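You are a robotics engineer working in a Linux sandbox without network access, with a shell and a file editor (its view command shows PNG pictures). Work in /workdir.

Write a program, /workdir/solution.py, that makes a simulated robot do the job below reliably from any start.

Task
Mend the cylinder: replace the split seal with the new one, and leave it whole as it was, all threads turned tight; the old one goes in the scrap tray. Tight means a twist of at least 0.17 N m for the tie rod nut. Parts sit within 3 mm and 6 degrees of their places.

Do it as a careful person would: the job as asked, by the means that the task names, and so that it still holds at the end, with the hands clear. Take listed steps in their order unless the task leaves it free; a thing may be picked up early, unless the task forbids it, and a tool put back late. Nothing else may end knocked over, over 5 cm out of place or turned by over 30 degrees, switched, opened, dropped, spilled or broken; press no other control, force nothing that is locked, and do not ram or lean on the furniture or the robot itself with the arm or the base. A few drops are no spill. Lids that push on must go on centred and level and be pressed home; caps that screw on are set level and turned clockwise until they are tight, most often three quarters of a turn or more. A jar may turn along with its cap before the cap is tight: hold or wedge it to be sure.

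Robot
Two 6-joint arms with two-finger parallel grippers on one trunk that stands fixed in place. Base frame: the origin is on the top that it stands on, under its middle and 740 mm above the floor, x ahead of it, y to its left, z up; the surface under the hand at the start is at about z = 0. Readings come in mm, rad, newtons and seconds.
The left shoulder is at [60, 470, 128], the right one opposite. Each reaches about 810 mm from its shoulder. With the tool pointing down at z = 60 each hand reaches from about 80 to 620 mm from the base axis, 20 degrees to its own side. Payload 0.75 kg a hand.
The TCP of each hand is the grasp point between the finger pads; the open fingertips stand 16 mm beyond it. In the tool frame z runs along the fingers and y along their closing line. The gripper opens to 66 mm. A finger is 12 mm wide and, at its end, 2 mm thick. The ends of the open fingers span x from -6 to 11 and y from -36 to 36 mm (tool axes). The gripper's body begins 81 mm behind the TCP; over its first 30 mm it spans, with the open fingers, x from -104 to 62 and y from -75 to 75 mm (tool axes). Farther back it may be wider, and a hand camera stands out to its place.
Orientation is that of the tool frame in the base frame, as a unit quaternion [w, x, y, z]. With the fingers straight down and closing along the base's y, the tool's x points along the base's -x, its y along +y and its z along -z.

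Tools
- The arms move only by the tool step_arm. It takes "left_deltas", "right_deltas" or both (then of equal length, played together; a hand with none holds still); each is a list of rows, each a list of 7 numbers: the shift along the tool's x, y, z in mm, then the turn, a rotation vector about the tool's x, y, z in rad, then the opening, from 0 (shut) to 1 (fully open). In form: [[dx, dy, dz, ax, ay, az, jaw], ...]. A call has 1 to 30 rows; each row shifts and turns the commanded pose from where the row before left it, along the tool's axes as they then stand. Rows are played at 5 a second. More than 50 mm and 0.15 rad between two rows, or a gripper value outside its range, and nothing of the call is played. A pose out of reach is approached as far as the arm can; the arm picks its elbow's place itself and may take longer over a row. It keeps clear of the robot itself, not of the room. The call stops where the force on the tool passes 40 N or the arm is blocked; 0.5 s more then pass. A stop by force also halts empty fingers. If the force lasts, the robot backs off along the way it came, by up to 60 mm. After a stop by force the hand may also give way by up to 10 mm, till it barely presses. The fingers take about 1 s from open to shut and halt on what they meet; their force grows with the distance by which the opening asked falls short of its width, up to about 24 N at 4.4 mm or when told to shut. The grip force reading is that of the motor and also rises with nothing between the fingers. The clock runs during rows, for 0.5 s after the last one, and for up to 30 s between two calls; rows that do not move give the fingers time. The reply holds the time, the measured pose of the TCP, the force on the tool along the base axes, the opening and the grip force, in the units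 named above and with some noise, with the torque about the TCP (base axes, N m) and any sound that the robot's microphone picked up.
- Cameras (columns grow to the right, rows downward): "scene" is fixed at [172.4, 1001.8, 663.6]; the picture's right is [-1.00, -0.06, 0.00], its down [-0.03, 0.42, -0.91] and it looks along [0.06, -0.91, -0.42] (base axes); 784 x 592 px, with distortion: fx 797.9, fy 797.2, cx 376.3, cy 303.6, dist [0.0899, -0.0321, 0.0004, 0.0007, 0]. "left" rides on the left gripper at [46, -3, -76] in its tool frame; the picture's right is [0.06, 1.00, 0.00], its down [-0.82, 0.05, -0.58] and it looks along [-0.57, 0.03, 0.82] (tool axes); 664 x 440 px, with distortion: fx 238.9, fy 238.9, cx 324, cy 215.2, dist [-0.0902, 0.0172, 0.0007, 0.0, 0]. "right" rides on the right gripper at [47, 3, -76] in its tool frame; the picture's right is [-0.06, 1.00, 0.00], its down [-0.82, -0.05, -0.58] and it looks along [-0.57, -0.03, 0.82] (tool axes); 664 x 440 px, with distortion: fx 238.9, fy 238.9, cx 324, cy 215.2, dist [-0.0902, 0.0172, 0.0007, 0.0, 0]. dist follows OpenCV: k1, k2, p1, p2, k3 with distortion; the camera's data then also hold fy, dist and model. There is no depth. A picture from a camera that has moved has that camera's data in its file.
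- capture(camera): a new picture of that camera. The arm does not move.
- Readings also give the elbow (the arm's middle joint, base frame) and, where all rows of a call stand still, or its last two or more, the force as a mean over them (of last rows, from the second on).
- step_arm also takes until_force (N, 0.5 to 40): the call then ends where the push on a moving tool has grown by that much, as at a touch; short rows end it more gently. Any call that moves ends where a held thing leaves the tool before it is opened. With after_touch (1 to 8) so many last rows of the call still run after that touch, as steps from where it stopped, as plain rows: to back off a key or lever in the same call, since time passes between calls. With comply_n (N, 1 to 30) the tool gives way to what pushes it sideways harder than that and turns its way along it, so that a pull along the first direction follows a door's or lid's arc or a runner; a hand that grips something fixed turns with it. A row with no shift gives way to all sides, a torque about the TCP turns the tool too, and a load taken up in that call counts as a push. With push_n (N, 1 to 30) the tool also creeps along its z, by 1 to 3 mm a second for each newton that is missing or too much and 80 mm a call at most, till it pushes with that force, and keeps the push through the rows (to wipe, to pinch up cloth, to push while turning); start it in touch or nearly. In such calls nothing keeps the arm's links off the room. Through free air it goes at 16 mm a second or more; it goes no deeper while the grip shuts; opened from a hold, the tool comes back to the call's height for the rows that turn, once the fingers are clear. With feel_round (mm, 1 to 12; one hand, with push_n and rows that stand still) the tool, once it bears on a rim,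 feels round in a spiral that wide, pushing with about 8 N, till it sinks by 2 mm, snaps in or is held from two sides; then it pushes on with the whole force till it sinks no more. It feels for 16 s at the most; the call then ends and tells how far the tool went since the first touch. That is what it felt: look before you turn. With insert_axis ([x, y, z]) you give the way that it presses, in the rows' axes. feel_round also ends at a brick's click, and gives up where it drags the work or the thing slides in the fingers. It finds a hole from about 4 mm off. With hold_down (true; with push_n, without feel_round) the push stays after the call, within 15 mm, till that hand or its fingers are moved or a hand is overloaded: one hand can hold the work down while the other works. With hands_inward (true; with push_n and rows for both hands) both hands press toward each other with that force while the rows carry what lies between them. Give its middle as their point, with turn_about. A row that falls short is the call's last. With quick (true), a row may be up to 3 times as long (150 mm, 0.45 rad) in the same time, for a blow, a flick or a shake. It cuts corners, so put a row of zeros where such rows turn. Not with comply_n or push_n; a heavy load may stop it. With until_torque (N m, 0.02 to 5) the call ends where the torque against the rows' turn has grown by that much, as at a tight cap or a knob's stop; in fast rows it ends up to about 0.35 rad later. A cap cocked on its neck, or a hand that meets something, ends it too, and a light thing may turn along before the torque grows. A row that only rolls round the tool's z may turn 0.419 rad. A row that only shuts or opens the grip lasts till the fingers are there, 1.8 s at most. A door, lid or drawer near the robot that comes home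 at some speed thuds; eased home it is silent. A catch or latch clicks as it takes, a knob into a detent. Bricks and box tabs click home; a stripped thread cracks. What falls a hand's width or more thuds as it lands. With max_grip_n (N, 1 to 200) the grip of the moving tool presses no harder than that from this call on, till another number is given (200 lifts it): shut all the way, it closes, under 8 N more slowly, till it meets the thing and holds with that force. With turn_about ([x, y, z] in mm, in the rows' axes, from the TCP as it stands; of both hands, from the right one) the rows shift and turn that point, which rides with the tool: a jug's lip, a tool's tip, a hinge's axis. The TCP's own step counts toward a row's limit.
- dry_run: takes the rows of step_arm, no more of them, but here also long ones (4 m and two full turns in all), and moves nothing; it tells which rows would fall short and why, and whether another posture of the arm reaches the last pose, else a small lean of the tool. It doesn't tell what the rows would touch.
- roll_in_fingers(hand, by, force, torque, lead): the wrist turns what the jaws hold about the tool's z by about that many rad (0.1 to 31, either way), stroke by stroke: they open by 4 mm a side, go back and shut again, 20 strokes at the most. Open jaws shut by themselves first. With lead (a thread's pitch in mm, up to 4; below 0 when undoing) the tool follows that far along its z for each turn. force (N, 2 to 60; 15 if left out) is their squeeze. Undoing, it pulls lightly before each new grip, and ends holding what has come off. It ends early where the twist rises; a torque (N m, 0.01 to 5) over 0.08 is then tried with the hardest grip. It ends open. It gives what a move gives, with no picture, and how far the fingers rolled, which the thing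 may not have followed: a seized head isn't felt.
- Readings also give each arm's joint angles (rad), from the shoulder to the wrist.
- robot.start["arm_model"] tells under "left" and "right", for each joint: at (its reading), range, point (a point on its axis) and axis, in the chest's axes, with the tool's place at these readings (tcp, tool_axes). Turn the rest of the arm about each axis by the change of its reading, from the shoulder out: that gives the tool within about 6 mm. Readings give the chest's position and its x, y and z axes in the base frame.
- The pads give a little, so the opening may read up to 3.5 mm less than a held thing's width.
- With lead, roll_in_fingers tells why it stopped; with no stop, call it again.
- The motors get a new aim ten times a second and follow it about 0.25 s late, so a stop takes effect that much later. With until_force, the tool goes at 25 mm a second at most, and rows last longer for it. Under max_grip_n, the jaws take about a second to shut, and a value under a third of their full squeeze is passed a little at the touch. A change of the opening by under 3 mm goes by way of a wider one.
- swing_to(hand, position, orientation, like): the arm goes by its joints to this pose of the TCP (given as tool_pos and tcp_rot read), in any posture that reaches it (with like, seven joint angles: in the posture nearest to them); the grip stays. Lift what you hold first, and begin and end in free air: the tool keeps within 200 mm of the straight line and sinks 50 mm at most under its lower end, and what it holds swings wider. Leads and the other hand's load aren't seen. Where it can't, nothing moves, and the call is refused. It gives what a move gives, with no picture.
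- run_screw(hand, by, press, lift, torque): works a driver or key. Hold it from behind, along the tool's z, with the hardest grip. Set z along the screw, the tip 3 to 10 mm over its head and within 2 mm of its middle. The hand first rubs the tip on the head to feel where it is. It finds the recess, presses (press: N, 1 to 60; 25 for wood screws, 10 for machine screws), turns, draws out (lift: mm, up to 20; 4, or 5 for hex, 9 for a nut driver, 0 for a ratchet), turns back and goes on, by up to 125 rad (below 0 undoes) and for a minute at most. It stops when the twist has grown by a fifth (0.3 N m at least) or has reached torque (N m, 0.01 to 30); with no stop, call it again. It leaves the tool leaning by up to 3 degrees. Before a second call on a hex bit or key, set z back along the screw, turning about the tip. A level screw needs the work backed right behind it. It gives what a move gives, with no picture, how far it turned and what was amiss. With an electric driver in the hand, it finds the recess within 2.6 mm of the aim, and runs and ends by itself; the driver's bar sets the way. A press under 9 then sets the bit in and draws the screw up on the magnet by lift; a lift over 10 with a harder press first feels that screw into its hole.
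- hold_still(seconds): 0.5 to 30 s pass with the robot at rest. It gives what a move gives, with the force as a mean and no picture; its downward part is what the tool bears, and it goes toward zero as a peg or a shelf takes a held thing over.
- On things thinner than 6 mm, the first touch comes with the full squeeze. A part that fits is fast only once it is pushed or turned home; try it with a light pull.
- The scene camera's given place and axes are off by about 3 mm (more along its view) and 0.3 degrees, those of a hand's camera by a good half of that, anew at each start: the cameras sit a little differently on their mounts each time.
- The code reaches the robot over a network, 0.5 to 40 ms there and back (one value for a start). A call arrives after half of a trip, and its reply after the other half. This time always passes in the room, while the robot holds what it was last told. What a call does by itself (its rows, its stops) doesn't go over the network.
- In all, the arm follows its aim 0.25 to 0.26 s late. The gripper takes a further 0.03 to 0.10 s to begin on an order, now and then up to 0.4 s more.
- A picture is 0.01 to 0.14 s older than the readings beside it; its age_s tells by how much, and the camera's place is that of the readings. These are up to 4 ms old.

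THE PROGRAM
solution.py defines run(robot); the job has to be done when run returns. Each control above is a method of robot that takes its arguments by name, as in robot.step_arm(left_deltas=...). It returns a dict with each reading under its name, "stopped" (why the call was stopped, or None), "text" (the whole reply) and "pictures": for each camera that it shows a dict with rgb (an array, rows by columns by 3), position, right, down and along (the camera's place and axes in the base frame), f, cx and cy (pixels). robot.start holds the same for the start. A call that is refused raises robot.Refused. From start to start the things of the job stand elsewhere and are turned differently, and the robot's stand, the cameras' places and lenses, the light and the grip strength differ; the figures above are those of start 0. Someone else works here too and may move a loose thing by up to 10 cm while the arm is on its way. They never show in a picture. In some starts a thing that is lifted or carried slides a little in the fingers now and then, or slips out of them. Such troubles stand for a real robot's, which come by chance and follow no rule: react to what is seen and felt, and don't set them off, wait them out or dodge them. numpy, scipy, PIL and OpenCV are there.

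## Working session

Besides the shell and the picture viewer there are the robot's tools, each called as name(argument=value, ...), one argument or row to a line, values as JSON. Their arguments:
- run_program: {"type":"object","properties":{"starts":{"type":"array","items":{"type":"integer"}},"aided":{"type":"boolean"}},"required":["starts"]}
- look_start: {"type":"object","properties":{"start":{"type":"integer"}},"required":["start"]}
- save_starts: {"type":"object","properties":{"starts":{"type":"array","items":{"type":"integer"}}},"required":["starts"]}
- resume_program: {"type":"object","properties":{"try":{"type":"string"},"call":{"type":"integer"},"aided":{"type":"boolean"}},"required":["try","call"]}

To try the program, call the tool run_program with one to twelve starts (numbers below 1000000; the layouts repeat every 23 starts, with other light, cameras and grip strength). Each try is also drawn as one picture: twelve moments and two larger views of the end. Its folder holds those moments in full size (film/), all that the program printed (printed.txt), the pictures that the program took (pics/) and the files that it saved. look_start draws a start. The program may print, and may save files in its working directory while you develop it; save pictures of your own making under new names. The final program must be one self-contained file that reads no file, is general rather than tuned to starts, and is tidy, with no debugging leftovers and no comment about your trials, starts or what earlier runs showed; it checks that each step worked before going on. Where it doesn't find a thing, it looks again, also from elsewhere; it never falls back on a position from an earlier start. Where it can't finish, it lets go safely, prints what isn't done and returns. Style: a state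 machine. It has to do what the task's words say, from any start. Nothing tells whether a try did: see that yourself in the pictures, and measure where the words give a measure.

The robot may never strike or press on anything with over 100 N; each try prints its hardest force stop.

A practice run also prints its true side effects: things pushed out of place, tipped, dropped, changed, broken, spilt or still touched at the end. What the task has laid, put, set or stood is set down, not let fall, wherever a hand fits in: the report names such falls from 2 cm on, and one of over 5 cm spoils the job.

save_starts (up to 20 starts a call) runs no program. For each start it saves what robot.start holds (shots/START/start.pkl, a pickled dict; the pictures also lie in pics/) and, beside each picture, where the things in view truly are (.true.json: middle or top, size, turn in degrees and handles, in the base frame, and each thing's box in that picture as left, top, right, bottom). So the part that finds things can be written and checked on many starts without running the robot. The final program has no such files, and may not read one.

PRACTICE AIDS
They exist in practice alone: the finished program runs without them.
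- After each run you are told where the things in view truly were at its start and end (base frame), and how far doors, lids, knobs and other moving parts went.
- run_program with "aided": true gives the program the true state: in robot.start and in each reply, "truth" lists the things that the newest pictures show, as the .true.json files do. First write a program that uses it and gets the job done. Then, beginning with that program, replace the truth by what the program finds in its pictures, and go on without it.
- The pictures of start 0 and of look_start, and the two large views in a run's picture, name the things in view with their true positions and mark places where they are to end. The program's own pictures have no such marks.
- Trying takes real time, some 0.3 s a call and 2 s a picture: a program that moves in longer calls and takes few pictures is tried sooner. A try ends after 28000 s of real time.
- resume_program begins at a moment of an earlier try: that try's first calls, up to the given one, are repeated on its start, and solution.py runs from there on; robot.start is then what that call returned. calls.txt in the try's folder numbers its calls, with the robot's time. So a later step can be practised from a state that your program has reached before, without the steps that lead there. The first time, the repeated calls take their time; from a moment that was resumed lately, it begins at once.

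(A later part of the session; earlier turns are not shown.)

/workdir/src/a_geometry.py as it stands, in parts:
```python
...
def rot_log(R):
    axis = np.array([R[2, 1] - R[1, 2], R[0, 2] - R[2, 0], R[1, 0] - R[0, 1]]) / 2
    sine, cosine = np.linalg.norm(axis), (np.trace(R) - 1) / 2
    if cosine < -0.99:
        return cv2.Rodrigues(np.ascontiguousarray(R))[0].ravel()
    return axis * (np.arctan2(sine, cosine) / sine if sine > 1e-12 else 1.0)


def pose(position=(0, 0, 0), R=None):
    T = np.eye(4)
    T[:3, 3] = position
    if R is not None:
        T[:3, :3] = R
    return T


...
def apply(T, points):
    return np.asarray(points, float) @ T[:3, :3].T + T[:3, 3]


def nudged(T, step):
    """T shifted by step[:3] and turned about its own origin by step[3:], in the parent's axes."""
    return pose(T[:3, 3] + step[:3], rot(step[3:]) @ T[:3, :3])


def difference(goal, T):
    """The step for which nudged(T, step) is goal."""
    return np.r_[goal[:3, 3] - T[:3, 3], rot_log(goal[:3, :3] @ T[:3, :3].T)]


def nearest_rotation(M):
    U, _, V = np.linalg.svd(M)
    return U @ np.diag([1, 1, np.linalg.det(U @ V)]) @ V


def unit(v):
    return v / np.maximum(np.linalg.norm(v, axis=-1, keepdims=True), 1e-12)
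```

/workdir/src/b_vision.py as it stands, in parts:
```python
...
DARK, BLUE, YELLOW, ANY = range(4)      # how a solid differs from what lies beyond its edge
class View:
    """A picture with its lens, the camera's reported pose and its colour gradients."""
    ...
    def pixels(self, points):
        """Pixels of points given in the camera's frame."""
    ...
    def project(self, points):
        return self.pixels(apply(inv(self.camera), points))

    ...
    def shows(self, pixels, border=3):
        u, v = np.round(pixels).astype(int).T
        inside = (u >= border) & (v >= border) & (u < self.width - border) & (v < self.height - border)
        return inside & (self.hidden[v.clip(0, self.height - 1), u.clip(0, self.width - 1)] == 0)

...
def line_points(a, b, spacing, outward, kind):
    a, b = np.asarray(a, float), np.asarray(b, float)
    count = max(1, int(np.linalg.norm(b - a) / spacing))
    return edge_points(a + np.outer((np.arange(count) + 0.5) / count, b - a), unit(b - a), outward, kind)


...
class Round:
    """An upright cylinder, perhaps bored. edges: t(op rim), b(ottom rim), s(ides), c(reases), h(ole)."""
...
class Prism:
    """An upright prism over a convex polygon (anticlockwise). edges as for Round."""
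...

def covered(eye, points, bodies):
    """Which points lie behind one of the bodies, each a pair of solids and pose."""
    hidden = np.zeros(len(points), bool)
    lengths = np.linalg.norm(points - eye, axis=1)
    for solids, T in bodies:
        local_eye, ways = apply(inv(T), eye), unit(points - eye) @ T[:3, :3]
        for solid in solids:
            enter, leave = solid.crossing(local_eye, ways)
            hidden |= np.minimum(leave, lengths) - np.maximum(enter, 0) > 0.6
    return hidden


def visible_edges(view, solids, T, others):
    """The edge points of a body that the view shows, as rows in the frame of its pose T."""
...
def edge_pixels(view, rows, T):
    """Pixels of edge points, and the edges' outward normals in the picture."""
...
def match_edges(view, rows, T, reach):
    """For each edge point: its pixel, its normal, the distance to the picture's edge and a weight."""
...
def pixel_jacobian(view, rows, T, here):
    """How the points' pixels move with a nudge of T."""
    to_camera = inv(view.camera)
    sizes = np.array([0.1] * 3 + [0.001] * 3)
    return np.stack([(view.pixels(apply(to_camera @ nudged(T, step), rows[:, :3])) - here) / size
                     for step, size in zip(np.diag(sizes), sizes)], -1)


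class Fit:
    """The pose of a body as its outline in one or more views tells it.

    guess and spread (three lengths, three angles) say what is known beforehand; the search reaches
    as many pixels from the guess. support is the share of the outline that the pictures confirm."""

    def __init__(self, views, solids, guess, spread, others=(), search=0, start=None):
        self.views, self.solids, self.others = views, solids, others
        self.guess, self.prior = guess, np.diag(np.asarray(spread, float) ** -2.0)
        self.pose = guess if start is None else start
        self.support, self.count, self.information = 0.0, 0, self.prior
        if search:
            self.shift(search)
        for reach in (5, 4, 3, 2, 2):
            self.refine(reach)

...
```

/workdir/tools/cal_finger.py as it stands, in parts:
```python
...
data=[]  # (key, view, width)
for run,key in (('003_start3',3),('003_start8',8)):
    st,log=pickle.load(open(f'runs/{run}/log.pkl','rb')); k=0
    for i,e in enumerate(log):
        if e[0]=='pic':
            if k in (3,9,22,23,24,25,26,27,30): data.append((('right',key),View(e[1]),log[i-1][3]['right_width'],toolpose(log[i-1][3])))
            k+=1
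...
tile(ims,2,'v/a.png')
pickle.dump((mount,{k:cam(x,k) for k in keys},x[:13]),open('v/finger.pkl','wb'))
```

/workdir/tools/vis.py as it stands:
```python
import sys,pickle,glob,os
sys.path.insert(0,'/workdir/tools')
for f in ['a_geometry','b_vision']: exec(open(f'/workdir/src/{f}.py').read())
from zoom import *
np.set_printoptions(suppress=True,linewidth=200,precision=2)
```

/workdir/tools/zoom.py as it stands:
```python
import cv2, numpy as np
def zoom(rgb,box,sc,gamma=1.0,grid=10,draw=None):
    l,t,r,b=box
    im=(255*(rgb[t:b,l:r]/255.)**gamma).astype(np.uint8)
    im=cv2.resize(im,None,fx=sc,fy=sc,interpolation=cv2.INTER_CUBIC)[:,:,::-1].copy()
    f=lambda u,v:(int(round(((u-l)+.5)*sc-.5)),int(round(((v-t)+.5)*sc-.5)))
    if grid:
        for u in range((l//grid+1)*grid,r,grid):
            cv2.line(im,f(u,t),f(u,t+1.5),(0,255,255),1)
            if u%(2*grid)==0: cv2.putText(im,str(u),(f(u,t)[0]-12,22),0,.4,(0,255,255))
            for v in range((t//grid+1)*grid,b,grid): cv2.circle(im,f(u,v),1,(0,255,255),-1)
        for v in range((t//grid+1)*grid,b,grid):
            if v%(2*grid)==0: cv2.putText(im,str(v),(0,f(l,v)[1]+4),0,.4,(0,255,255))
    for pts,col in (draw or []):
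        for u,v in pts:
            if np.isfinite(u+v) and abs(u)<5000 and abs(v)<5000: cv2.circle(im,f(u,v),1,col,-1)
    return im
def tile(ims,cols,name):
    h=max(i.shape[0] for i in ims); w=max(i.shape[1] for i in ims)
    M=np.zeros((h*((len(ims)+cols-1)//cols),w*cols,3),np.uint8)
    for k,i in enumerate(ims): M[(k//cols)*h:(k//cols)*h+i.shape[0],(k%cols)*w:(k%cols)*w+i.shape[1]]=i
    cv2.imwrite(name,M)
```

View /workdir/v/a.png

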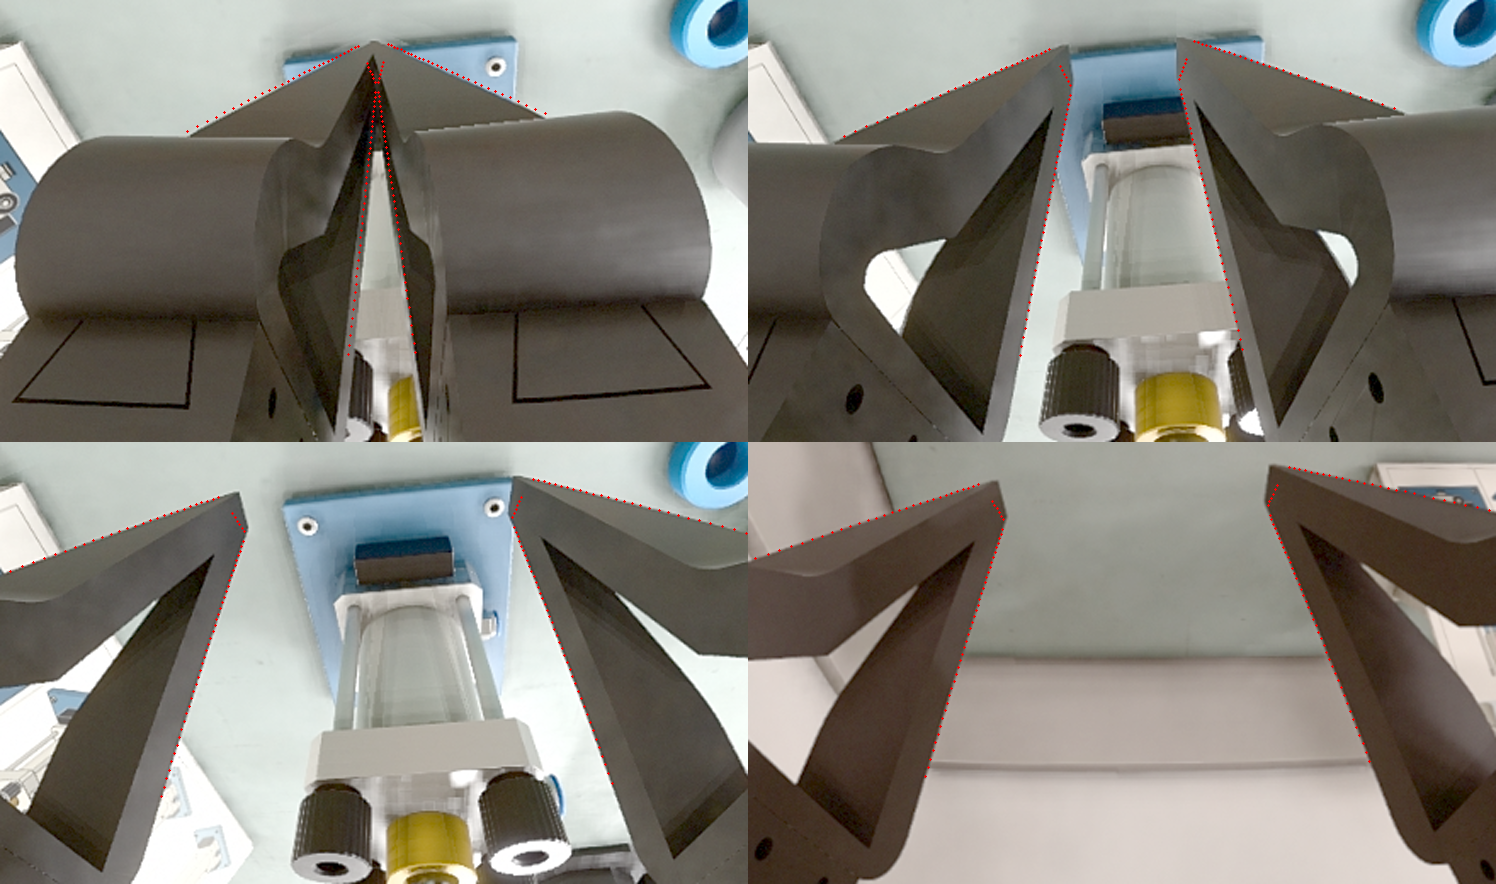

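```bash
cd /workdir; cat > src/c_models.py <<'E'
# --------------------------------------------------------------------------------------
# The shapes of the fingers and of the parts
# --------------------------------------------------------------------------------------

# One finger in the tool's frame, y counted outward from the opening: ridge, tip and back edge.
RIDGE, TIP_OUTER, TIP_NEAR, TIP_FAR, BACK = np.array(
    [[18.8, 22.5, -35], [8.4, 1.25, 15.9], [8.1, 0.1, 15.9], [-1.35, -0.05, 15.4], [-22.85, 5.8, -45]])


class Fingers:
    """Both fingers at a given opening, as a solid that Fit can use."""

    def __init__(self, opening):
        self.sides = [(np.array([1, sign, 1]), sign * opening / 2 * Y) for sign in (-1, 1)]

    def outline(self, eye, spacing):
        lines = ((RIDGE, TIP_OUTER, X + Y + Z), (TIP_NEAR, TIP_FAR, Z - Y), (TIP_FAR, BACK, -X - Y))
        return np.vstack([line_points(a * flip + offset, b * flip + offset, spacing, out * flip, DARK)[1:-1]
                          for flip, offset in self.sides for a, b, out in lines])

    def crossing(self, eye, ways):
        return np.zeros(len(ways)), np.zeros(len(ways))

    def hide(self, view, tool):
        """Marks the part of the view that the fingers cover."""
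        shoulder = 0.75 * RIDGE + 0.25 * TIP_OUTER
        corners = np.array([shoulder + 90 * Y, shoulder, TIP_OUTER, TIP_NEAR, TIP_FAR, BACK,
                            BACK + [-7, 2, -20], BACK + [-7, 130, -20]])
        border = np.linspace(corners, np.roll(corners, -1, 0), 8, endpoint=False, axis=1).reshape(-1, 3)
        view.hidden[:] = 0
        for flip, offset in self.sides:
            polygon = view.project(apply(tool, border * flip + offset))
            cv2.fillPoly(view.hidden, [np.round(polygon).astype(np.int32)], 1)
        view.hidden = cv2.dilate(view.hidden, np.ones((5, 5), np.uint8))


def box(half_x, half_y, chamfer=0.0, at=(0, 0)):
    """Corners of a rectangle, anticlockwise, perhaps with its corners cut off."""
    a, b, c = half_x, half_y, chamfer
    half = [(a, c - b), (a, b - c), (a - c, b), (c - a, b)] if chamfer else [(a, -b), (a, b)]
    return np.array(half + [(-x, -y) for x, y in half]) + at
E
sed -i "s/\['a_geometry','b_vision'\]/['a_geometry','b_vision','c_models']/" tools/vis.py
cat > tools/cal2.py <<'E'
from vis import *
mount,cams,_=pickle.load(open('v/finger.pkl','rb'))
C=[(28,28),(-28,28),(-28,-28),(28,-28)]
D0=dict(px=57,py=75,pz=8,bx=47,by=65,br=4.5,bz=11,ch=38,cc=5,cz0=8,kx=25,ky=50,kz=26,nr=11,nz0=135,nz1=154,gr=15,gz=149,hh=38,hc=5,hz0=114,hz1=132,tr=3.5,barr=28)
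def model(D):
    g=lambda k:D[k]
    S=[Round(g('nr'),g('nz0'),g('nz1'),DARK,at=c) for c in C]+[Round(g('gr'),g('hz1'),g('gz'),YELLOW)]
    S+=[Prism(box(g('px'),g('py')),0,g('pz'),BLUE,'tbs')]
    S+=[Round(g('br'),g('pz'),g('bz'),YELLOW,at=(a*g('bx'),b*g('by'))) for a in (-1,1) for b in (-1,1)]
    S+=[Prism(box(g('ch'),g('ch'),g('cc')),g('pz'),34,ANY,'tsc'),Prism(box(g('hh'),g('hh'),g('hc')),g('hz0'),g('hz1'),ANY,'tbsc')]
    S+=[Prism(box(g('kx'),(g('ky')-38)/2,at=(0,s*(g('ky')+38)/2)),g('pz'),g('kz'),DARK) for s in (-1,1)]
    S+=[Round(g('tr'),34,114,ANY,'s',at=c) for c in C]+[Round(g('barr'),34,114,ANY,'sb'),Round(8,149,158,ANY,''),Round(5,158,174,ANY,'')]
    return S
data=[]
for run,key,cy in (('003_start3',3,0),('003_start8',8,-100)):
    st,log=pickle.load(open(f'runs/{run}/log.pkl','rb')); k=0
    for i,e in enumerate(log):
        if e[0]=='pic':
            if k<22 and (k%2==0 or k>17) or k>26:
                v=View(e[1]); Fingers(log[i-1][3]['right_width']).hide(v,v.camera@inv(cams['right',key]))
                data.append([v,pose([243,cy,0]),key,k])
            k+=1
if __name__=='__main__':
    S=model(D0)
    for d in data:
        v=d[0]; up=pose([0,0,143])
        if d[3]>=19: d[1]=prev
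        Sn=[Round(s.radius,s.low-143,s.high-143,s.kind,at=s.at[:2]) for s in S[:5]]
        f=Fit([v],Sn,d[1]@up,[10,10,10,.03,.03,.05] if d[3]<19 else [5,5,5,.005,.005,.005],search=30); d[1]=f.pose@inv(up)
        if d[3]==18: prev=d[1]
    pickle.dump([d[1] for d in data],open('v/poses.pkl','wb'))
    ims=[]
    for i in (0,9,11,14,15,16):
        v,T=data[i][:2]; rows=visible_edges(v,S,T,[]); rgb=v.rgb.copy(); rgb[v.hidden>0,1]//=2; rgb[v.hidden>0,0]+=30
        t=0 if i in(0,14,15,16) else 140
        ims.append(zoom(rgb,(200,t,480,t+300),1.9,.7,0,[(edge_pixels(v,rows,T)[0],(0,0,255))]))
    tile(ims,3,'v/a.png')
E
time python3 tools/cal2.py
```

```text
real	0m13.059s
user	0m8.028s
sys	0m4.547s
```

View /workdir/v/a.png

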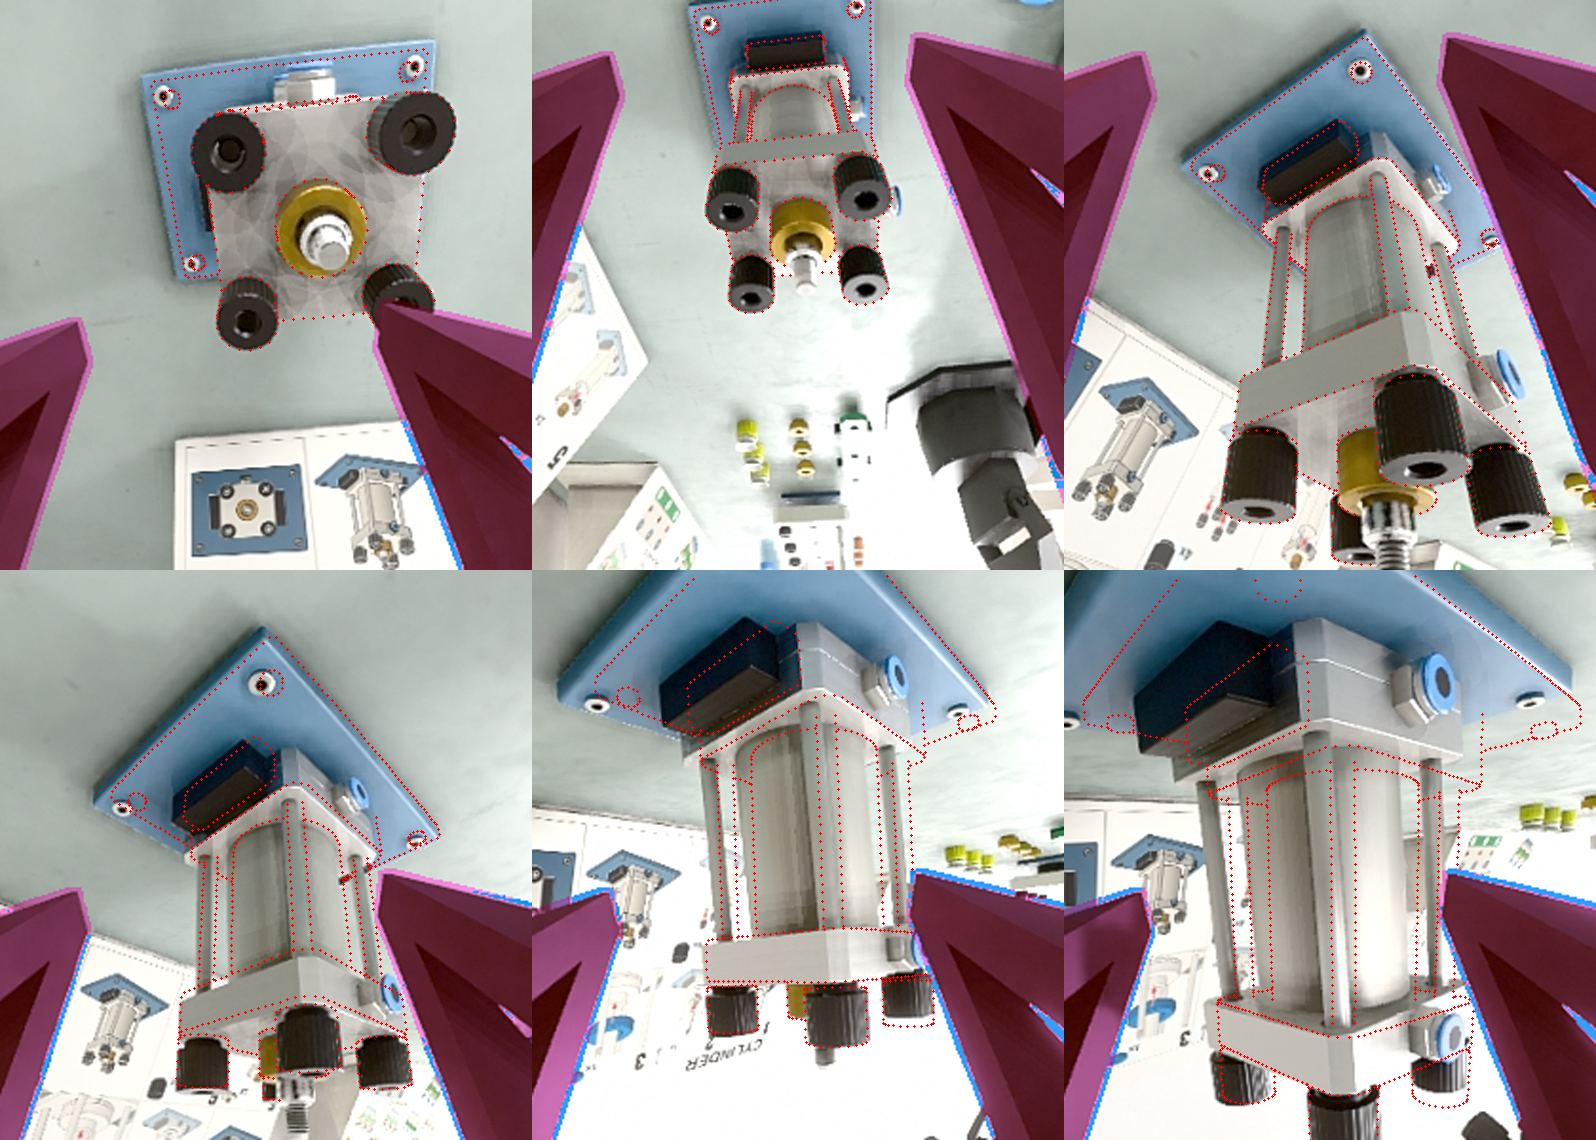

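```bash
cd /workdir; cat > tools/bundle.py <<'E'
from vis import *
def bundle(data,model,D,free,reaches=(6,5,4,3,2,2),others=lambda d:[],spread=(10,10,10,.05,.05,.05)):
    """data: [view,pose,...]"""
    D=dict(D)
    for reach in reaches:
        n=len(free); H=np.eye(n)*.05; g=np.zeros(n); keep=[]; S=model(D); Sp=[model({**D,k:D[k]+1e-3}) for k in free]; sup=[]
        for d in data:
            v,T=d[:2]; eye=apply(inv(T),v.camera[:3,3]); sp=np.linalg.norm(eye)*3/v.focal[0]
            rows=np.vstack([s.outline(eye,sp) for s in S]); pts=apply(T,rows[:,:3]); pc=apply(inv(v.camera),pts)
            ok=(pc[:,2]>15)&v.shows(v.pixels(pc))&~covered(v.camera[:3,3],pts,[(S,T),*others(d)])
            r=rows[ok]; here,nn,dist,w=match_edges(v,r,T,reach)
            Jp=(pixel_jacobian(v,r,T,here)*nn[...,None]).sum(1); Js=np.zeros((len(r),n))
            for j,s2 in enumerate(Sp):
                r2=np.vstack([s.outline(eye,sp) for s in s2])
                if len(r2)==len(rows):
                    Js[:,j]=((v.project(apply(T,r2[ok,:3]))-here)*nn).sum(1)/1e-3
            Js[abs(Js)>50]=0
            w=w/(1+(dist/(reach*.35))**2)**1.5; sup.append(np.mean(abs(dist)<1))
            A=(Jp.T*w)@Jp+np.diag(np.array(spread,float)**-2); B=(Jp.T*w)@Js; Ai=np.linalg.inv(A); gp=Jp.T@(w*dist)
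            H+=(Js.T*w)@Js-B.T@Ai@B; g+=Js.T@(w*dist)-B.T@Ai@gp; keep.append((Ai,B,gp))
        ds=np.linalg.solve(H,g)
        for k,x in zip(free,ds): D[k]+=x
        for d,(Ai,B,gp) in zip(data,keep): d[1]=nudged(d[1],Ai@(gp-B@ds))
    print({k:round(float(D[k]),2) for k in free},np.array(sup))
    return D
E
cat > tools/cal3.py <<'E'
from cal2 import *
from bundle import bundle
for d,T in zip(data,pickle.load(open('v/poses.pkl','rb'))): d[1]=T
D=dict(D0,px=60,py=76,bx=49,by=66)
good=[d for d in data if d[3]<28]
free=[k for k in D if k not in ('nz1','cz0')]
D=bundle(good,model,D,free,(7,6,5,4,3,3,3))
S=model(D); rng=np.random.default_rng(0)
for i,d in enumerate(data):
    if d[3]>=28:
        fs=[Fit([d[0]],S,data[i-1][1],[10,10,10,.05,.05,.05],search=25,start=nudged(data[i-1][1],rng.normal(0,[3,3,3,.015,.015,.02]))) for _ in range(6)]
        f=max(fs,key=lambda f:f.support); d[1]=f.pose; print(d[2:],f.support)
D=bundle(data,model,D,free,(4,3,3,2,2,2,2,2))
S=model(D); ims=[]
for i in (0,9,11,14,15,16):
    v,T=data[i][:2]; rows=visible_edges(v,S,T,[])
    t=0 if i in(0,14,15,16) else 140
    ims.append(zoom(v.rgb,(200,t,480,t+300),1.9,.7,0,[(edge_pixels(v,rows,T)[0],(0,0,255))]))
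tile(ims,3,'v/a.png')
for d in data:
    v,T=d[:2]; c=pose([243,0 if d[2]==3 else -100,0]); true=c@inv(T)@v.camera@inv(cams['right',d[2]]); rep=v.camera@inv(mount['right'])
    print(d[2:],rep[:3,3].round(),difference(true,rep)*[1,1,1,57.3,57.3,57.3])
E
time python3 tools/cal3.py
```

```text
{'px': 59.66, 'py': 79.49, 'pz': 10.08, 'bx': 48.12, 'by': 68.03, 'br': 4.93, 'bz': 12.68, 'ch': 38.34, 'cc': 5.56, 'kx': 24.07, 'ky': 53.43, 'kz': 27.57, 'nr': 11.07, 'nz0': 137.24, 'gr': 14.59, 'gz': 150.02, 'hh': 37.83, 'hc': 5.02, 'hz0': 114.94, 'hz1': 132.93, 'tr': 3.54, 'barr': 28.36} [0.89 0.92 0.91 0.94 0.92 0.92 0.92 0.89 0.91 0.93 0.88 0.86 0.86 0.84 0.9  0.87 0.88 0.94 0.89 0.86 0.92 0.85 0.82 0.9  0.85 0.83 0.82 0.82]
[3, 28] 0.8380809595202399
[3, 29] 0.8377581120943953
[3, 30] 0.8441717791411043
[8, 28] 0.7905918057663126
[8, 29] 0.7971830985915493
[8, 30] 0.7628742514970059
{'px': 59.44, 'py': 79.28, 'pz': 10.38, 'bx': 48.05, 'by': 67.92, 'br': 4.95, 'bz': 12.47, 'ch': 38.3, 'cc': 5.54, 'kx': 24.18, 'ky': 53.43, 'kz': 27.48, 'nr': 11.04, 'nz0': 137.05, 'gr': 14.59, 'gz': 149.78, 'hh': 37.82, 'hc': 4.92, 'hz0': 114.66, 'hz1': 132.73, 'tr': 3.55, 'barr': 28.14} [0.9  0.92 0.91 0.95 0.92 0.91 0.92 0.91 0.91 0.94 0.88 0.89 0.86 0.84 0.85 0.88 0.85 0.88 0.88 0.87 0.92 0.88 0.85 0.91 0.86 0.81 0.91 0.84 0.83 0.82 0.81 0.81 0.84 0.82]
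[3, 0] [244. -24. 233.] [ 3.2  -4.31 -1.89 -1.7  -0.47 -3.22]
[3, 2] [216. -11. 198.] [ 5.   -3.96 -1.86 -1.72 -0.6  -3.1 ]
[3, 4] [263. -26. 199.] [ 2.89 -3.31 -0.55 -1.59 -0.29 -3.14]
[3, 6] [242. -19. 232.] [ 2.93 -3.82 -1.54 -1.62 -0.26 -3.41]
[3, 8] [218.  -8. 197.] [ 3.86 -4.07 -1.71 -1.62 -0.4  -3.13]
[3, 10] [263. -25. 193.] [ 2.66 -4.23 -0.36 -1.73 -0.17 -3.1 ]
[3, 12] [242. -19. 232.] [ 3.16 -3.58 -1.46 -1.62 -0.29 -3.09]
[3, 14] [218.  -8. 191.] [ 3.94 -3.85 -1.56 -1.65 -0.53 -3.11]
[3, 16] [262. -24. 197.] [ 3.53 -4.07 -0.76 -1.83 -0.47 -3.1 ]
[3, 18] [ 243. -106.  224.] [ 2.66 -3.66 -0.53 -1.87 -0.3  -3.53]
[3, 19] [ 243. -107.  139.] [ 3.21 -4.05  0.08 -1.91 -0.1  -2.92]
[3, 20] [ 185. -109.  126.] [ 5.01 -4.26 -1.06 -1.94 -0.27 -2.62]
[3, 21] [ 301. -110.  134.] [ 2.4  -4.46 -0.76 -1.88  0.03 -2.94]
[3, 27] [ 245. -109.  126.] [ 3.22 -4.08 -0.85 -1.93 -0.17 -2.88]
[3, 28] [175. -98. 147.] [ 5.96 -3.62 -2.   -0.57  0.55 -2.84]
[3, 29] [175. -98. 118.] [ 7.1  -0.07  2.96  1.37  1.18 -2.5 ]
[3, 30] [186. -64.  83.] [ 5.11  0.48  4.    2.19  0.82 -1.07]
[8, 0] [ 243. -122.  229.] [ 1.31 -0.38  0.32 -0.21 -1.01 -1.65]
[8, 2] [ 216. -108.  198.] [ 1.72  0.31  0.46 -0.18 -1.04 -1.48]
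[8, 4] [ 263. -128.  202.] [ 1.13  0.22  0.71 -0.12 -0.73 -1.51]
[8, 6] [ 242. -119.  227.] [ 1.12 -0.07 -0.28 -0.09 -0.68 -1.61]
[8, 8] [ 217. -108.  201.] [ 1.39 -0.34  0.57 -0.1  -0.8  -1.48]
[8, 10] [ 264. -126.  205.] [ 0.81 -0.71  0.39 -0.3  -0.56 -1.52]
[8, 12] [ 243. -119.  228.] [ 1.33 -0.08  0.46 -0.1  -0.74 -1.62]
[8, 14] [ 219. -107.  202.] [ 1.18 -0.02  0.41 -0.11 -0.92 -1.58]
[8, 16] [ 262. -126.  204.] [ 1.76  0.03  0.68 -0.46 -0.86 -1.53]
[8, 18] [ 245. -205.  225.] [ 1.28 -0.98  0.7  -0.32 -0.68 -1.52]
[8, 19] [ 243. -208.  134.] [ 1.11 -0.36  0.3  -0.49 -0.65 -1.37]
[8, 20] [ 185. -209.  126.] [ 1.57 -0.02 -0.09 -0.21 -0.82 -1.24]
[8, 21] [ 301. -209.  132.] [ 1.1  -0.37  0.17 -0.58 -0.55 -1.25]
[8, 27] [ 245. -210.  126.] [ 1.11 -0.31  0.2  -0.53 -0.67 -1.3 ]
[8, 28] [ 174. -200.  147.] [ 0.37  0.49  1.2   0.47  0.03 -0.85]
[8, 29] [ 174. -199.  113.] [-1.85  1.04  1.61  0.63  1.02 -0.31]
[8, 30] [ 185. -163.   80.] [-3.03  1.45  1.1   0.91  1.31  0.35]
real	2m52.348s
user	2m46.227s
sys	0m3.456s
```

View /workdir/v/a.png

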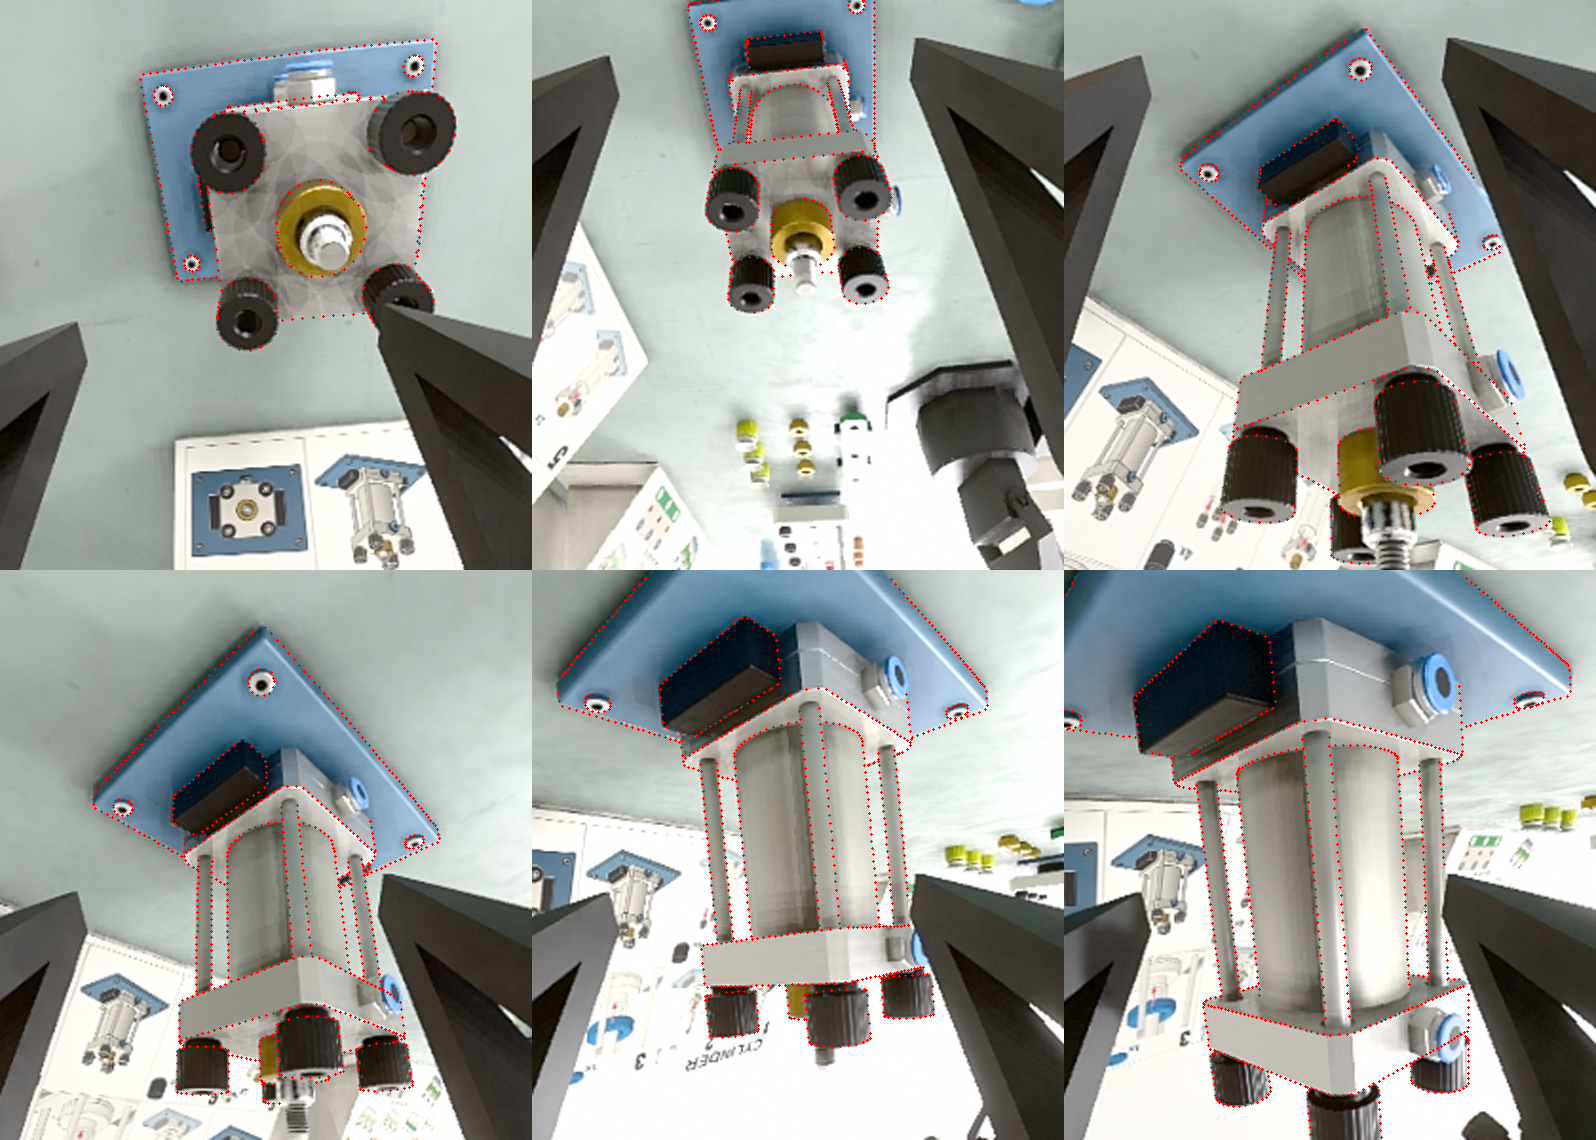

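```bash
cd /workdir
cat >> src/c_models.py <<'E'


TIE_RODS = np.array([(28, 28), (-28, 28), (-28, -28), (28, -28)], float)

# The fixed base, in its own frame: z = 0 is the bench, the axis of the cylinder is x = y = 0.
BASE = ([Prism(box(59.5, 79.4), 0, 10.2, BLUE), Prism(box(38.2, 38.2, 5.4), 10, 34, ANY, "tsc")]
        + [Round(5, 10, 12.5, YELLOW, at=(48 * i, 68 * j)) for i in (-1, 1) for j in (-1, 1)]
        + [Prism(box(24.1, 7.7, at=(0, 45.7 * j)), 10, 27.5, DARK) for j in (-1, 1)]
        + [Round(3.5, 34, 146, ANY, "s", at=corner) for corner in TIE_RODS])

# The loose parts, each with z = 0 at its foot.
ROD = [Round(24.5, 12, 24), Round(8, 24, 136, ANY, "st"), Round(5, 136, 152, ANY, "st")]
SEAL = [Round(24.3, 0, 14, BLUE, bore=12)]
BARREL = [Round(28, 0, 80, ANY, "tbsch", bore=25)]
HEAD = [Prism(box(37.9, 37.9, 5), 4.5, 22.5, ANY, "tbsc"), Round(14.6, 22.5, 39.7, YELLOW),
        Prism(box(6, 8, at=(-44, 0)), 5.5, 21.5, ANY, "")]
NUT = [Round(11, 5, 22, DARK), Round(8, 0, 5, DARK, "bs")]
E
cat > src/d_arm.py <<'E'
# --------------------------------------------------------------------------------------
# One arm: its kinematics, the error of its readings, and motion that allows for friction
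# --------------------------------------------------------------------------------------

DOWN = np.diag([-1.0, 1.0, -1.0])
FULL_OPENING = 66.0


def hand_axes(heading, tilt=0.0):
    """The tool pointing down, then leant by tilt so that it points toward the heading."""
    return rot(Z * heading) @ rot(-Y * tilt) @ DOWN


def cross_matrix(v):
    return np.cross(np.eye(3), v)


def between(a, b, share):
    return nudged(a, share * difference(b, a))


class Chain:
    """The arm's joints, from the model that the robot gives."""

    def __init__(self, start, side):
        model = start["arm_model"][side]
        self.used = [i for i, axis in enumerate(model["axis"]) if np.linalg.norm(axis) > 0.5]
        chest = pose(start["chest position"], nearest_rotation(np.array(start["chest axes"]).T))
        self.rest = np.array(model["at"])[self.used]
        self.limits = np.array(model["range"])[self.used]
        self.points = apply(chest, np.array(model["point"])[self.used])
        self.axes = unit(np.array(model["axis"])[self.used]) @ chest[:3, :3].T
        self.tool = chest @ pose(model["tcp"], nearest_rotation(np.array(model["tool_axes"]).T))

    def forward(self, angles):
        """The tool's pose and the Jacobian."""
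        T, axes, points = np.eye(4), [], []
        for axis, point, turn in zip(self.axes, self.points, angles - self.rest):
            axes.append(T[:3, :3] @ axis)
            points.append(apply(T, point))
            R = rot(axis * turn)
            T = T @ pose(point - R @ point, R)
        T, axes = T @ self.tool, np.array(axes)
        return T, np.hstack([np.cross(axes, T[:3, 3] - np.array(points)), axes]).T

    def inverse(self, goal, angles):
        """The joint angles for a pose, near the given ones; None if it is out of reach."""
        scale = np.array([1, 1, 1, 200, 200, 200])
        for _ in range(40):
            T, J = self.forward(angles)
            miss, J = difference(goal, T) * scale, J * scale[:, None]
            if abs(miss).max() < 0.01:
                within = (angles > self.limits[:, 0] + 0.03) & (angles < self.limits[:, 1] - 0.03)
                return angles if within.all() else None
            step = np.linalg.solve(J.T @ J + 4 * np.eye(6), J.T @ miss)
            angles = angles + step * min(1, 0.4 / abs(step).max())
        return None


class PoseError:
    """A Kalman filter for the step from the tool's pose as read to its true pose.

    Its state: joint offsets, joint sag under gravity, a shift of the world, a shift of the tool, and
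    a remainder that wanders as the arm moves."""

    SPREAD = np.r_[0.012, 0.012, 0.015, 0.03, 0.03, 0.04, [0.01] * 6, 3, 3, 2, 0.003, 0.003, 0.01,
                   0.7, 0.7, 0.7, 0.003, 0.003, 0.003]
    REMAINDER = np.array([0.8, 0.8, 0.8, 0.006, 0.006, 0.006])

    def __init__(self, chain):
        self.chain = chain
        self.state = np.zeros(30)
        self.covariance = np.diag(np.r_[self.SPREAD, self.REMAINDER] ** 2)

    def design(self, angles):
        T, J = self.chain.forward(angles)
        weight_at = T[:3, :3] @ [-15, 0, -110]
        levers = J.T @ np.r_[-Z, np.cross(weight_at, -Z)]
        world, tool = np.eye(6), np.kron(np.eye(2), T[:3, :3])
        world[:3, 3:] = -cross_matrix(T[:3, 3] - [250, 0, 0])
        return np.hstack([J, J * levers / [400, 400, 300, 60, 60, 15], world, tool, np.eye(6)])

    def at(self, angles):
        return self.design(angles) @ self.state

    def doubt(self, angles):
        H = self.design(angles)
        return H @ self.covariance @ H.T

    def wander(self, distance):
        kept = np.exp(-distance / 500 - 0.01)
        self.state[24:] *= kept
        self.covariance[24:] *= kept
        self.covariance[:, 24:] *= kept
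        self.covariance[24:, 24:] += np.diag((1 - kept ** 2) * self.REMAINDER ** 2)

    def learn(self, angles, change, covariance):
        """Takes in that the error at these angles is now known to differ by change, with this covariance."""
        H, before = self.design(angles), self.doubt(angles)
        gain = self.covariance @ H.T @ np.linalg.inv(before)
        self.state += gain @ change
        self.covariance += gain @ (covariance - before) @ gain.T


class OutOfReach(Exception):
    pass


class Arm:
    PLAY = np.array([3.8, 14.0, 9.0, 3.0, 5.5, 3.3]) / 1000     # how far a command leads a moving joint

    def __init__(self, robot, side):
        self.robot, self.side = robot, side
        self.chain = Chain(robot.start, side)
        self.error = PoseError(self.chain)
        self.angles = self.chain.rest
        self.lead = np.zeros(6)
        self.read(robot.start)
        self.jaw = self.opening
        self.mount = inv(self.reading) @ View(robot.start["pictures"][side]).reported

    def read(self, reply):
        side, before = self.side, self.angles
        w, *vector = unit(np.array(reply[side + "_tcp_rot"], float))
        vector = np.array(vector)
        told = pose(reply[side + "_tool_pos"], np.eye(3) + 2 * cross_matrix(vector) @ (w * np.eye(3) + cross_matrix(vector)))
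        angles = np.array(reply[side + "_joint angles"])[self.chain.used]
        T, J = self.chain.forward(angles)
        weights = np.array([0.05] * 3 + [0.0008] * 3) ** -2.0
        self.angles = angles + np.linalg.solve((J.T * weights) @ J + np.eye(6) / 0.0006 ** 2,
                                               J.T @ (weights * difference(told, T)))
        self.reading = self.chain.forward(self.angles)[0]
        self.opening = float(reply[side + "_width"])
        self.force, self.moment = np.array(reply[side + "_ft_force"]), np.array(reply[side + "_moment"])
        self.grip_force = float(reply[side + "_grasp_force"])
        self.stopped, self.reply = reply.get("stopped"), reply
        self.error.wander(abs(self.angles - before) @ [400, 400, 300, 200, 200, 60])
        return self.angles - before

    @property
    def tool(self):
        """The best estimate of the tool's true pose."""
        return nudged(self.reading, self.error.at(self.angles))

    def angles_for(self, goal, near):
        for _ in range(2):
            near = self.chain.inverse(nudged(goal, -self.error.at(near)), near)
            if near is None:
                raise OutOfReach(f"the {self.side} hand cannot reach {goal[:3, 3].round()}")
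        return near

    def play(self, path, **options):
        """Moves through a list of joint angles, each command leading its joint by the play."""
        previous, lead = self.angles, self.lead
        first = self.angles + lead
        command, rows = self.chain.forward(first)[0], []
        for angles in path:
            moving = abs(angles - previous) > 0.0002
            lead = np.where(moving, np.sign(angles - previous) * self.PLAY, lead)
            previous = np.where(moving, angles, previous)
            T = self.chain.forward(previous + lead)[0]
            step = inv(command) @ T
            rows.append([*step[:3, 3], *rot_log(step[:3, :3]), self.jaw / FULL_OPENING])
            command = T
        moved = self.send(rows, **options)
        if self.stopped:
            self.lead = np.sign(moved) * self.PLAY
        else:
            self.lead = (previous + lead - self.angles).clip(-self.PLAY, self.PLAY)

    def send(self, rows, **options):
        rows = [[float(value) for value in row] for row in rows]
        return self.read(self.robot.step_arm(**{self.side + "_deltas": rows}, **options))

    def plan(self, goals, pace, start=None):
        """Joint angles along straight lines through the goals, pace millimetres apart."""
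        here, angles = start or (self.tool, self.angles)
        path = []
        for goal in goals:
            step = difference(goal, here)
            count = int(max(np.linalg.norm(step[:3]) / pace, np.linalg.norm(step[3:]) / 0.1)) + 1
            for k in range(1, count + 1):
                angles = self.angles_for(between(here, goal, k / count), angles)
                path.append(angles)
            here = goal
        return path

    def move(self, *goals, pace=25.0, **options):
        path = self.plan(goals, pace)
        for k in range(0, len(path), 30):
            self.play(path[k:k + 30], **options)
            if self.stopped:
                return False
        return True

    def settle(self, goal, point=(0, 0, 0), within=(0.35, 0.35, 1.0), angle=0.012, tries=8):
        """Creeps to the goal, until the given point of the tool is within the given misses."""
        allowed = np.r_[within, angle, angle, angle]
        for _ in range(tries):
            tool = self.tool
            miss = difference(goal @ pose(point), tool @ pose(point))
            if (abs(miss) < allowed).all():
                return True
            J = self.chain.forward(self.angles)[1]
            J[:3] -= cross_matrix(tool[:3, :3] @ np.asarray(point, float)) @ J[3:]
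            step = self.gentlest_step(J / allowed[:, None], miss / allowed)
            self.play([self.angles + step] * 2)
        return False

    def gentlest_step(self, J, miss):
        """Of all sets of joints to move, the one that should leave the least miss; reversals are rough."""
        best, best_cost = None, np.inf
        for choice in range(1, 64):
            joints = [j for j in range(6) if choice >> j & 1]
            step = np.zeros(6)
            step[joints] = np.linalg.lstsq(J[:, joints], miss, rcond=None)[0]
            roughness = (step != 0) * (0.0005 + 0.08 * abs(np.sign(step) * self.PLAY - self.lead))
            cost = np.sum((miss - J @ step) ** 2) + np.sum((J * roughness) ** 2)
            if cost < best_cost:
                best, best_cost = step, cost
        return best

    def set_jaw(self, opening, rows=1, **options):
        self.jaw = min(opening, FULL_OPENING)
        moved = self.send([[0, 0, 0, 0, 0, 0, self.jaw / FULL_OPENING]] * rows, **options)
        self.lead = (self.lead - moved).clip(-self.PLAY, self.PLAY)

    def look(self):
        view = View(self.robot.capture(camera=self.side)["pictures"][self.side])
        self.place_view(view)
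        return view

    def place_view(self, view):
        tool = self.tool
        view.camera = tool @ self.mount
        Fingers(self.opening).hide(view, tool)

    def calibrate(self, view):
        """Finds where the camera sits on the hand from the outline of the open fingers."""
        view.camera, view.hidden[:] = self.mount, 0
        fit = Fit([view], [Fingers(self.opening)], np.eye(4), [2.5] * 3 + [0.003] * 3, search=12)
        if fit.support > 0.6:
            self.mount = inv(fit.pose) @ self.mount
        self.place_view(view)
        return fit.support > 0.6

    def locate(self, view, solids, T, others=(), search=8):
        """Corrects the tool's pose by a fixed body in the view. Gives the fit, or None if it is not seen."""
        to_body = -np.eye(6)
        to_body[:3, 3:] = cross_matrix(T[:3, 3] - self.tool[:3, 3])
        fit = Fit([view], solids, T, to_body @ self.error.doubt(self.angles) @ to_body.T, others, search)
        if fit.support < 0.5 or fit.count < 40:
            return None
        to_tool = np.linalg.inv(to_body)
        change = difference(T @ inv(fit.pose) @ self.tool, self.tool)
        self.error.learn(self.angles, change, to_tool @ np.linalg.inv(fit.information) @ to_tool.T)
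        self.place_view(view)
        return fit
E
python3 - <<'E'
s=open('src/b_vision.py').read()
s=s.replace("""        self.guess, self.prior = guess, np.diag(np.asarray(spread, float) ** -2.0)
""","""        spread = np.asarray(spread, float)
        self.guess, self.prior = guess, np.linalg.inv(spread if spread.ndim == 2 else np.diag(spread ** 2))
""")
s=s.replace("""guess and spread (three lengths, three angles) say what is known beforehand; the search reaches
    as many pixels from the guess.""","""guess and spread (three lengths and three angles, or their covariance) say what is known before;
    the search reaches as many pixels from the guess.""")
s=s.replace('''def covered(''','''class Placed:
    """A solid that stands at a pose within a larger body."""

    def __init__(self, solid, T):
        self.solid, self.T, self.back = solid, T, inv(T)

    def outline(self, eye, spacing):
        rows, R = self.solid.outline(apply(self.back, eye), spacing), self.T[:3, :3]
        return np.c_[apply(self.T, rows[:, :3]), rows[:, 3:6] @ R.T, rows[:, 6:9] @ R.T, rows[:, 9]]

    def crossing(self, eye, ways):
        return self.solid.crossing(apply(self.back, eye), ways @ self.T[:3, :3])


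def placed(solids, T):
    return [Placed(solid, T) for solid in solids]


def covered(''')
open('src/b_vision.py','w').write(s)
E
cat > tools/build.py <<'E'
import sys,glob
parts=[open(f).read().strip('\n') for f in sorted(glob.glob('/workdir/src/*.py'))]
parts+=[open(f).read().strip('\n') for f in sys.argv[1:]]
open('/workdir/solution.py','w').write('\n\n\n'.join(parts)+'\n')
E
sed -i "s/for f in \['a_geometry','b_vision','c_models'\]: exec(open(f'\/workdir\/src\/{f}.py').read())/for f in sorted(glob.glob('\/workdir\/src\/*.py')): exec(open(f).read())/" tools/vis.py
mkdir -p dev; cat > dev/common.py <<'E'
import pickle, os, sys, time
np.set_printoptions(suppress=True,linewidth=200,precision=2)
LOG=open('log.txt','w',buffering=1)
def log(*a): print(*a,file=LOG)
DEG=np.array([1,1,1,57.3,57.3,57.3])
class Spy:
    """counts calls, keeps truth and the replies"""
    def __init__(s,robot,n=0): s.r=robot; s.n=n; s.start=robot.start; s.Refused=robot.Refused; s.truth=robot.start.get('truth'); s.t=0; s.calls=open('replies.txt','w',buffering=1)
    def __getattr__(s,k):
        if k.startswith('__'): raise AttributeError(k)
        def f(**kw):
            s.n+=1; r=getattr(s.r,k)(**kw)
            if k=='capture': s.truth=r.get('truth'); s.pic=r['pictures'][kw['camera']]
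            s.t=r.get('time_s',s.t)
            extra=[l for l in r['text'].split('\n') if not l.startswith(('left_','right_','chest','time_s','left joints','right joints'))]
            print(s.n,k,{a:(b if not a.endswith('deltas') else len(b)) for a,b in kw.items()},extra,r.get('right_tool_pos'),r.get('right_ft_force'),r.get('right_moment'),r.get('right_width'),r.get('right_grasp_force'),file=s.calls)
            return r
        return f
    def true(s,name):
        return [(t['centre'],t['yaw'],t['tilt'],t['foot_top_z']) for t in s.truth or [] if name in t['name'] and 'centre' in t]
E
cat > dev/e1.py <<'E'
def run(robot):
    robot=Spy(robot)
    c=robot.true('piston rod')[0][0]; C=pose([c[0],c[1],0])
    a=Arm(robot,'right'); l=Arm(robot,'left')
    l.move(pose([280,400,300],DOWN))
    v=View(robot.start['pictures']['right']); m0=a.mount; log('cal',a.calibrate(v),difference(a.mount,m0)*DEG)
    nuts=[pose([*p,132]) for p in TIE_RODS]
    def whole(): return BASE+placed(ROD,pose([0,0,22]))+placed(BARREL,pose([0,0,34]))+placed(HEAD,pose([0,0,110]))+sum([placed(NUT,n) for n in nuts],[])
    def fix(search=8):
        t=a.tool; v=a.look(); f=a.locate(v,whole(),C,search=search); log('fix',robot.n,f and round(f.support,2),difference(a.tool,t)*DEG,(inv(C)@a.tool)[:3,3])
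    def st(tag): log(tag,robot.n,robot.t,(inv(C)@a.tool)[:3,3],'F',a.force,a.moment,'w',a.opening,a.grip_force,a.stopped)
    a.move(C@pose([0,-20,235],hand_axes(1.0))); fix(40); fix()
    rng=np.random.default_rng(0)
    for k in range(10):
        g=C@pose([*rng.uniform(-30,30,2),rng.uniform(205,220)],hand_axes(rng.uniform(0,2)))
        a.move(g); e=difference(g,a.tool)*DEG; n=robot.n; ok=a.settle(g); log('settle',e,ok,robot.n-n,difference(g,a.tool)*DEG)
        if k%2: fix()
    h=np.pi*.25+np.pi
    for i,h in ((2,np.pi*.25),):
        R=hand_axes(h+.7)
        p=np.array([*TIE_RODS[i],0])
        a.set_jaw(34)
        a.move(C@pose(p+[0,0,200],R)); fix()
        g=C@pose(p+[0,0,175],R); a.move(g,pace=10); a.settle(g); fix(); a.settle(g)
        g=C@pose(p+[0,0,156],R); a.move(g,pace=6); a.settle(g); fix(); st('down')
        a.set_jaw(0); st('shut'); fix()
        for k in range(6):
            r=robot.roll_in_fingers(hand='right',by=-3.0,force=24,lead=-1.25); a.read(r); st('roll'); log(r['text'].split('chest axes')[1][50:], a.angles); fix(); log(robot.true('tie rod nut'))
            if a.opening<24: break
E
python3 tools/build.py dev/common.py dev/e1.py
```

```text
(no output)
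```

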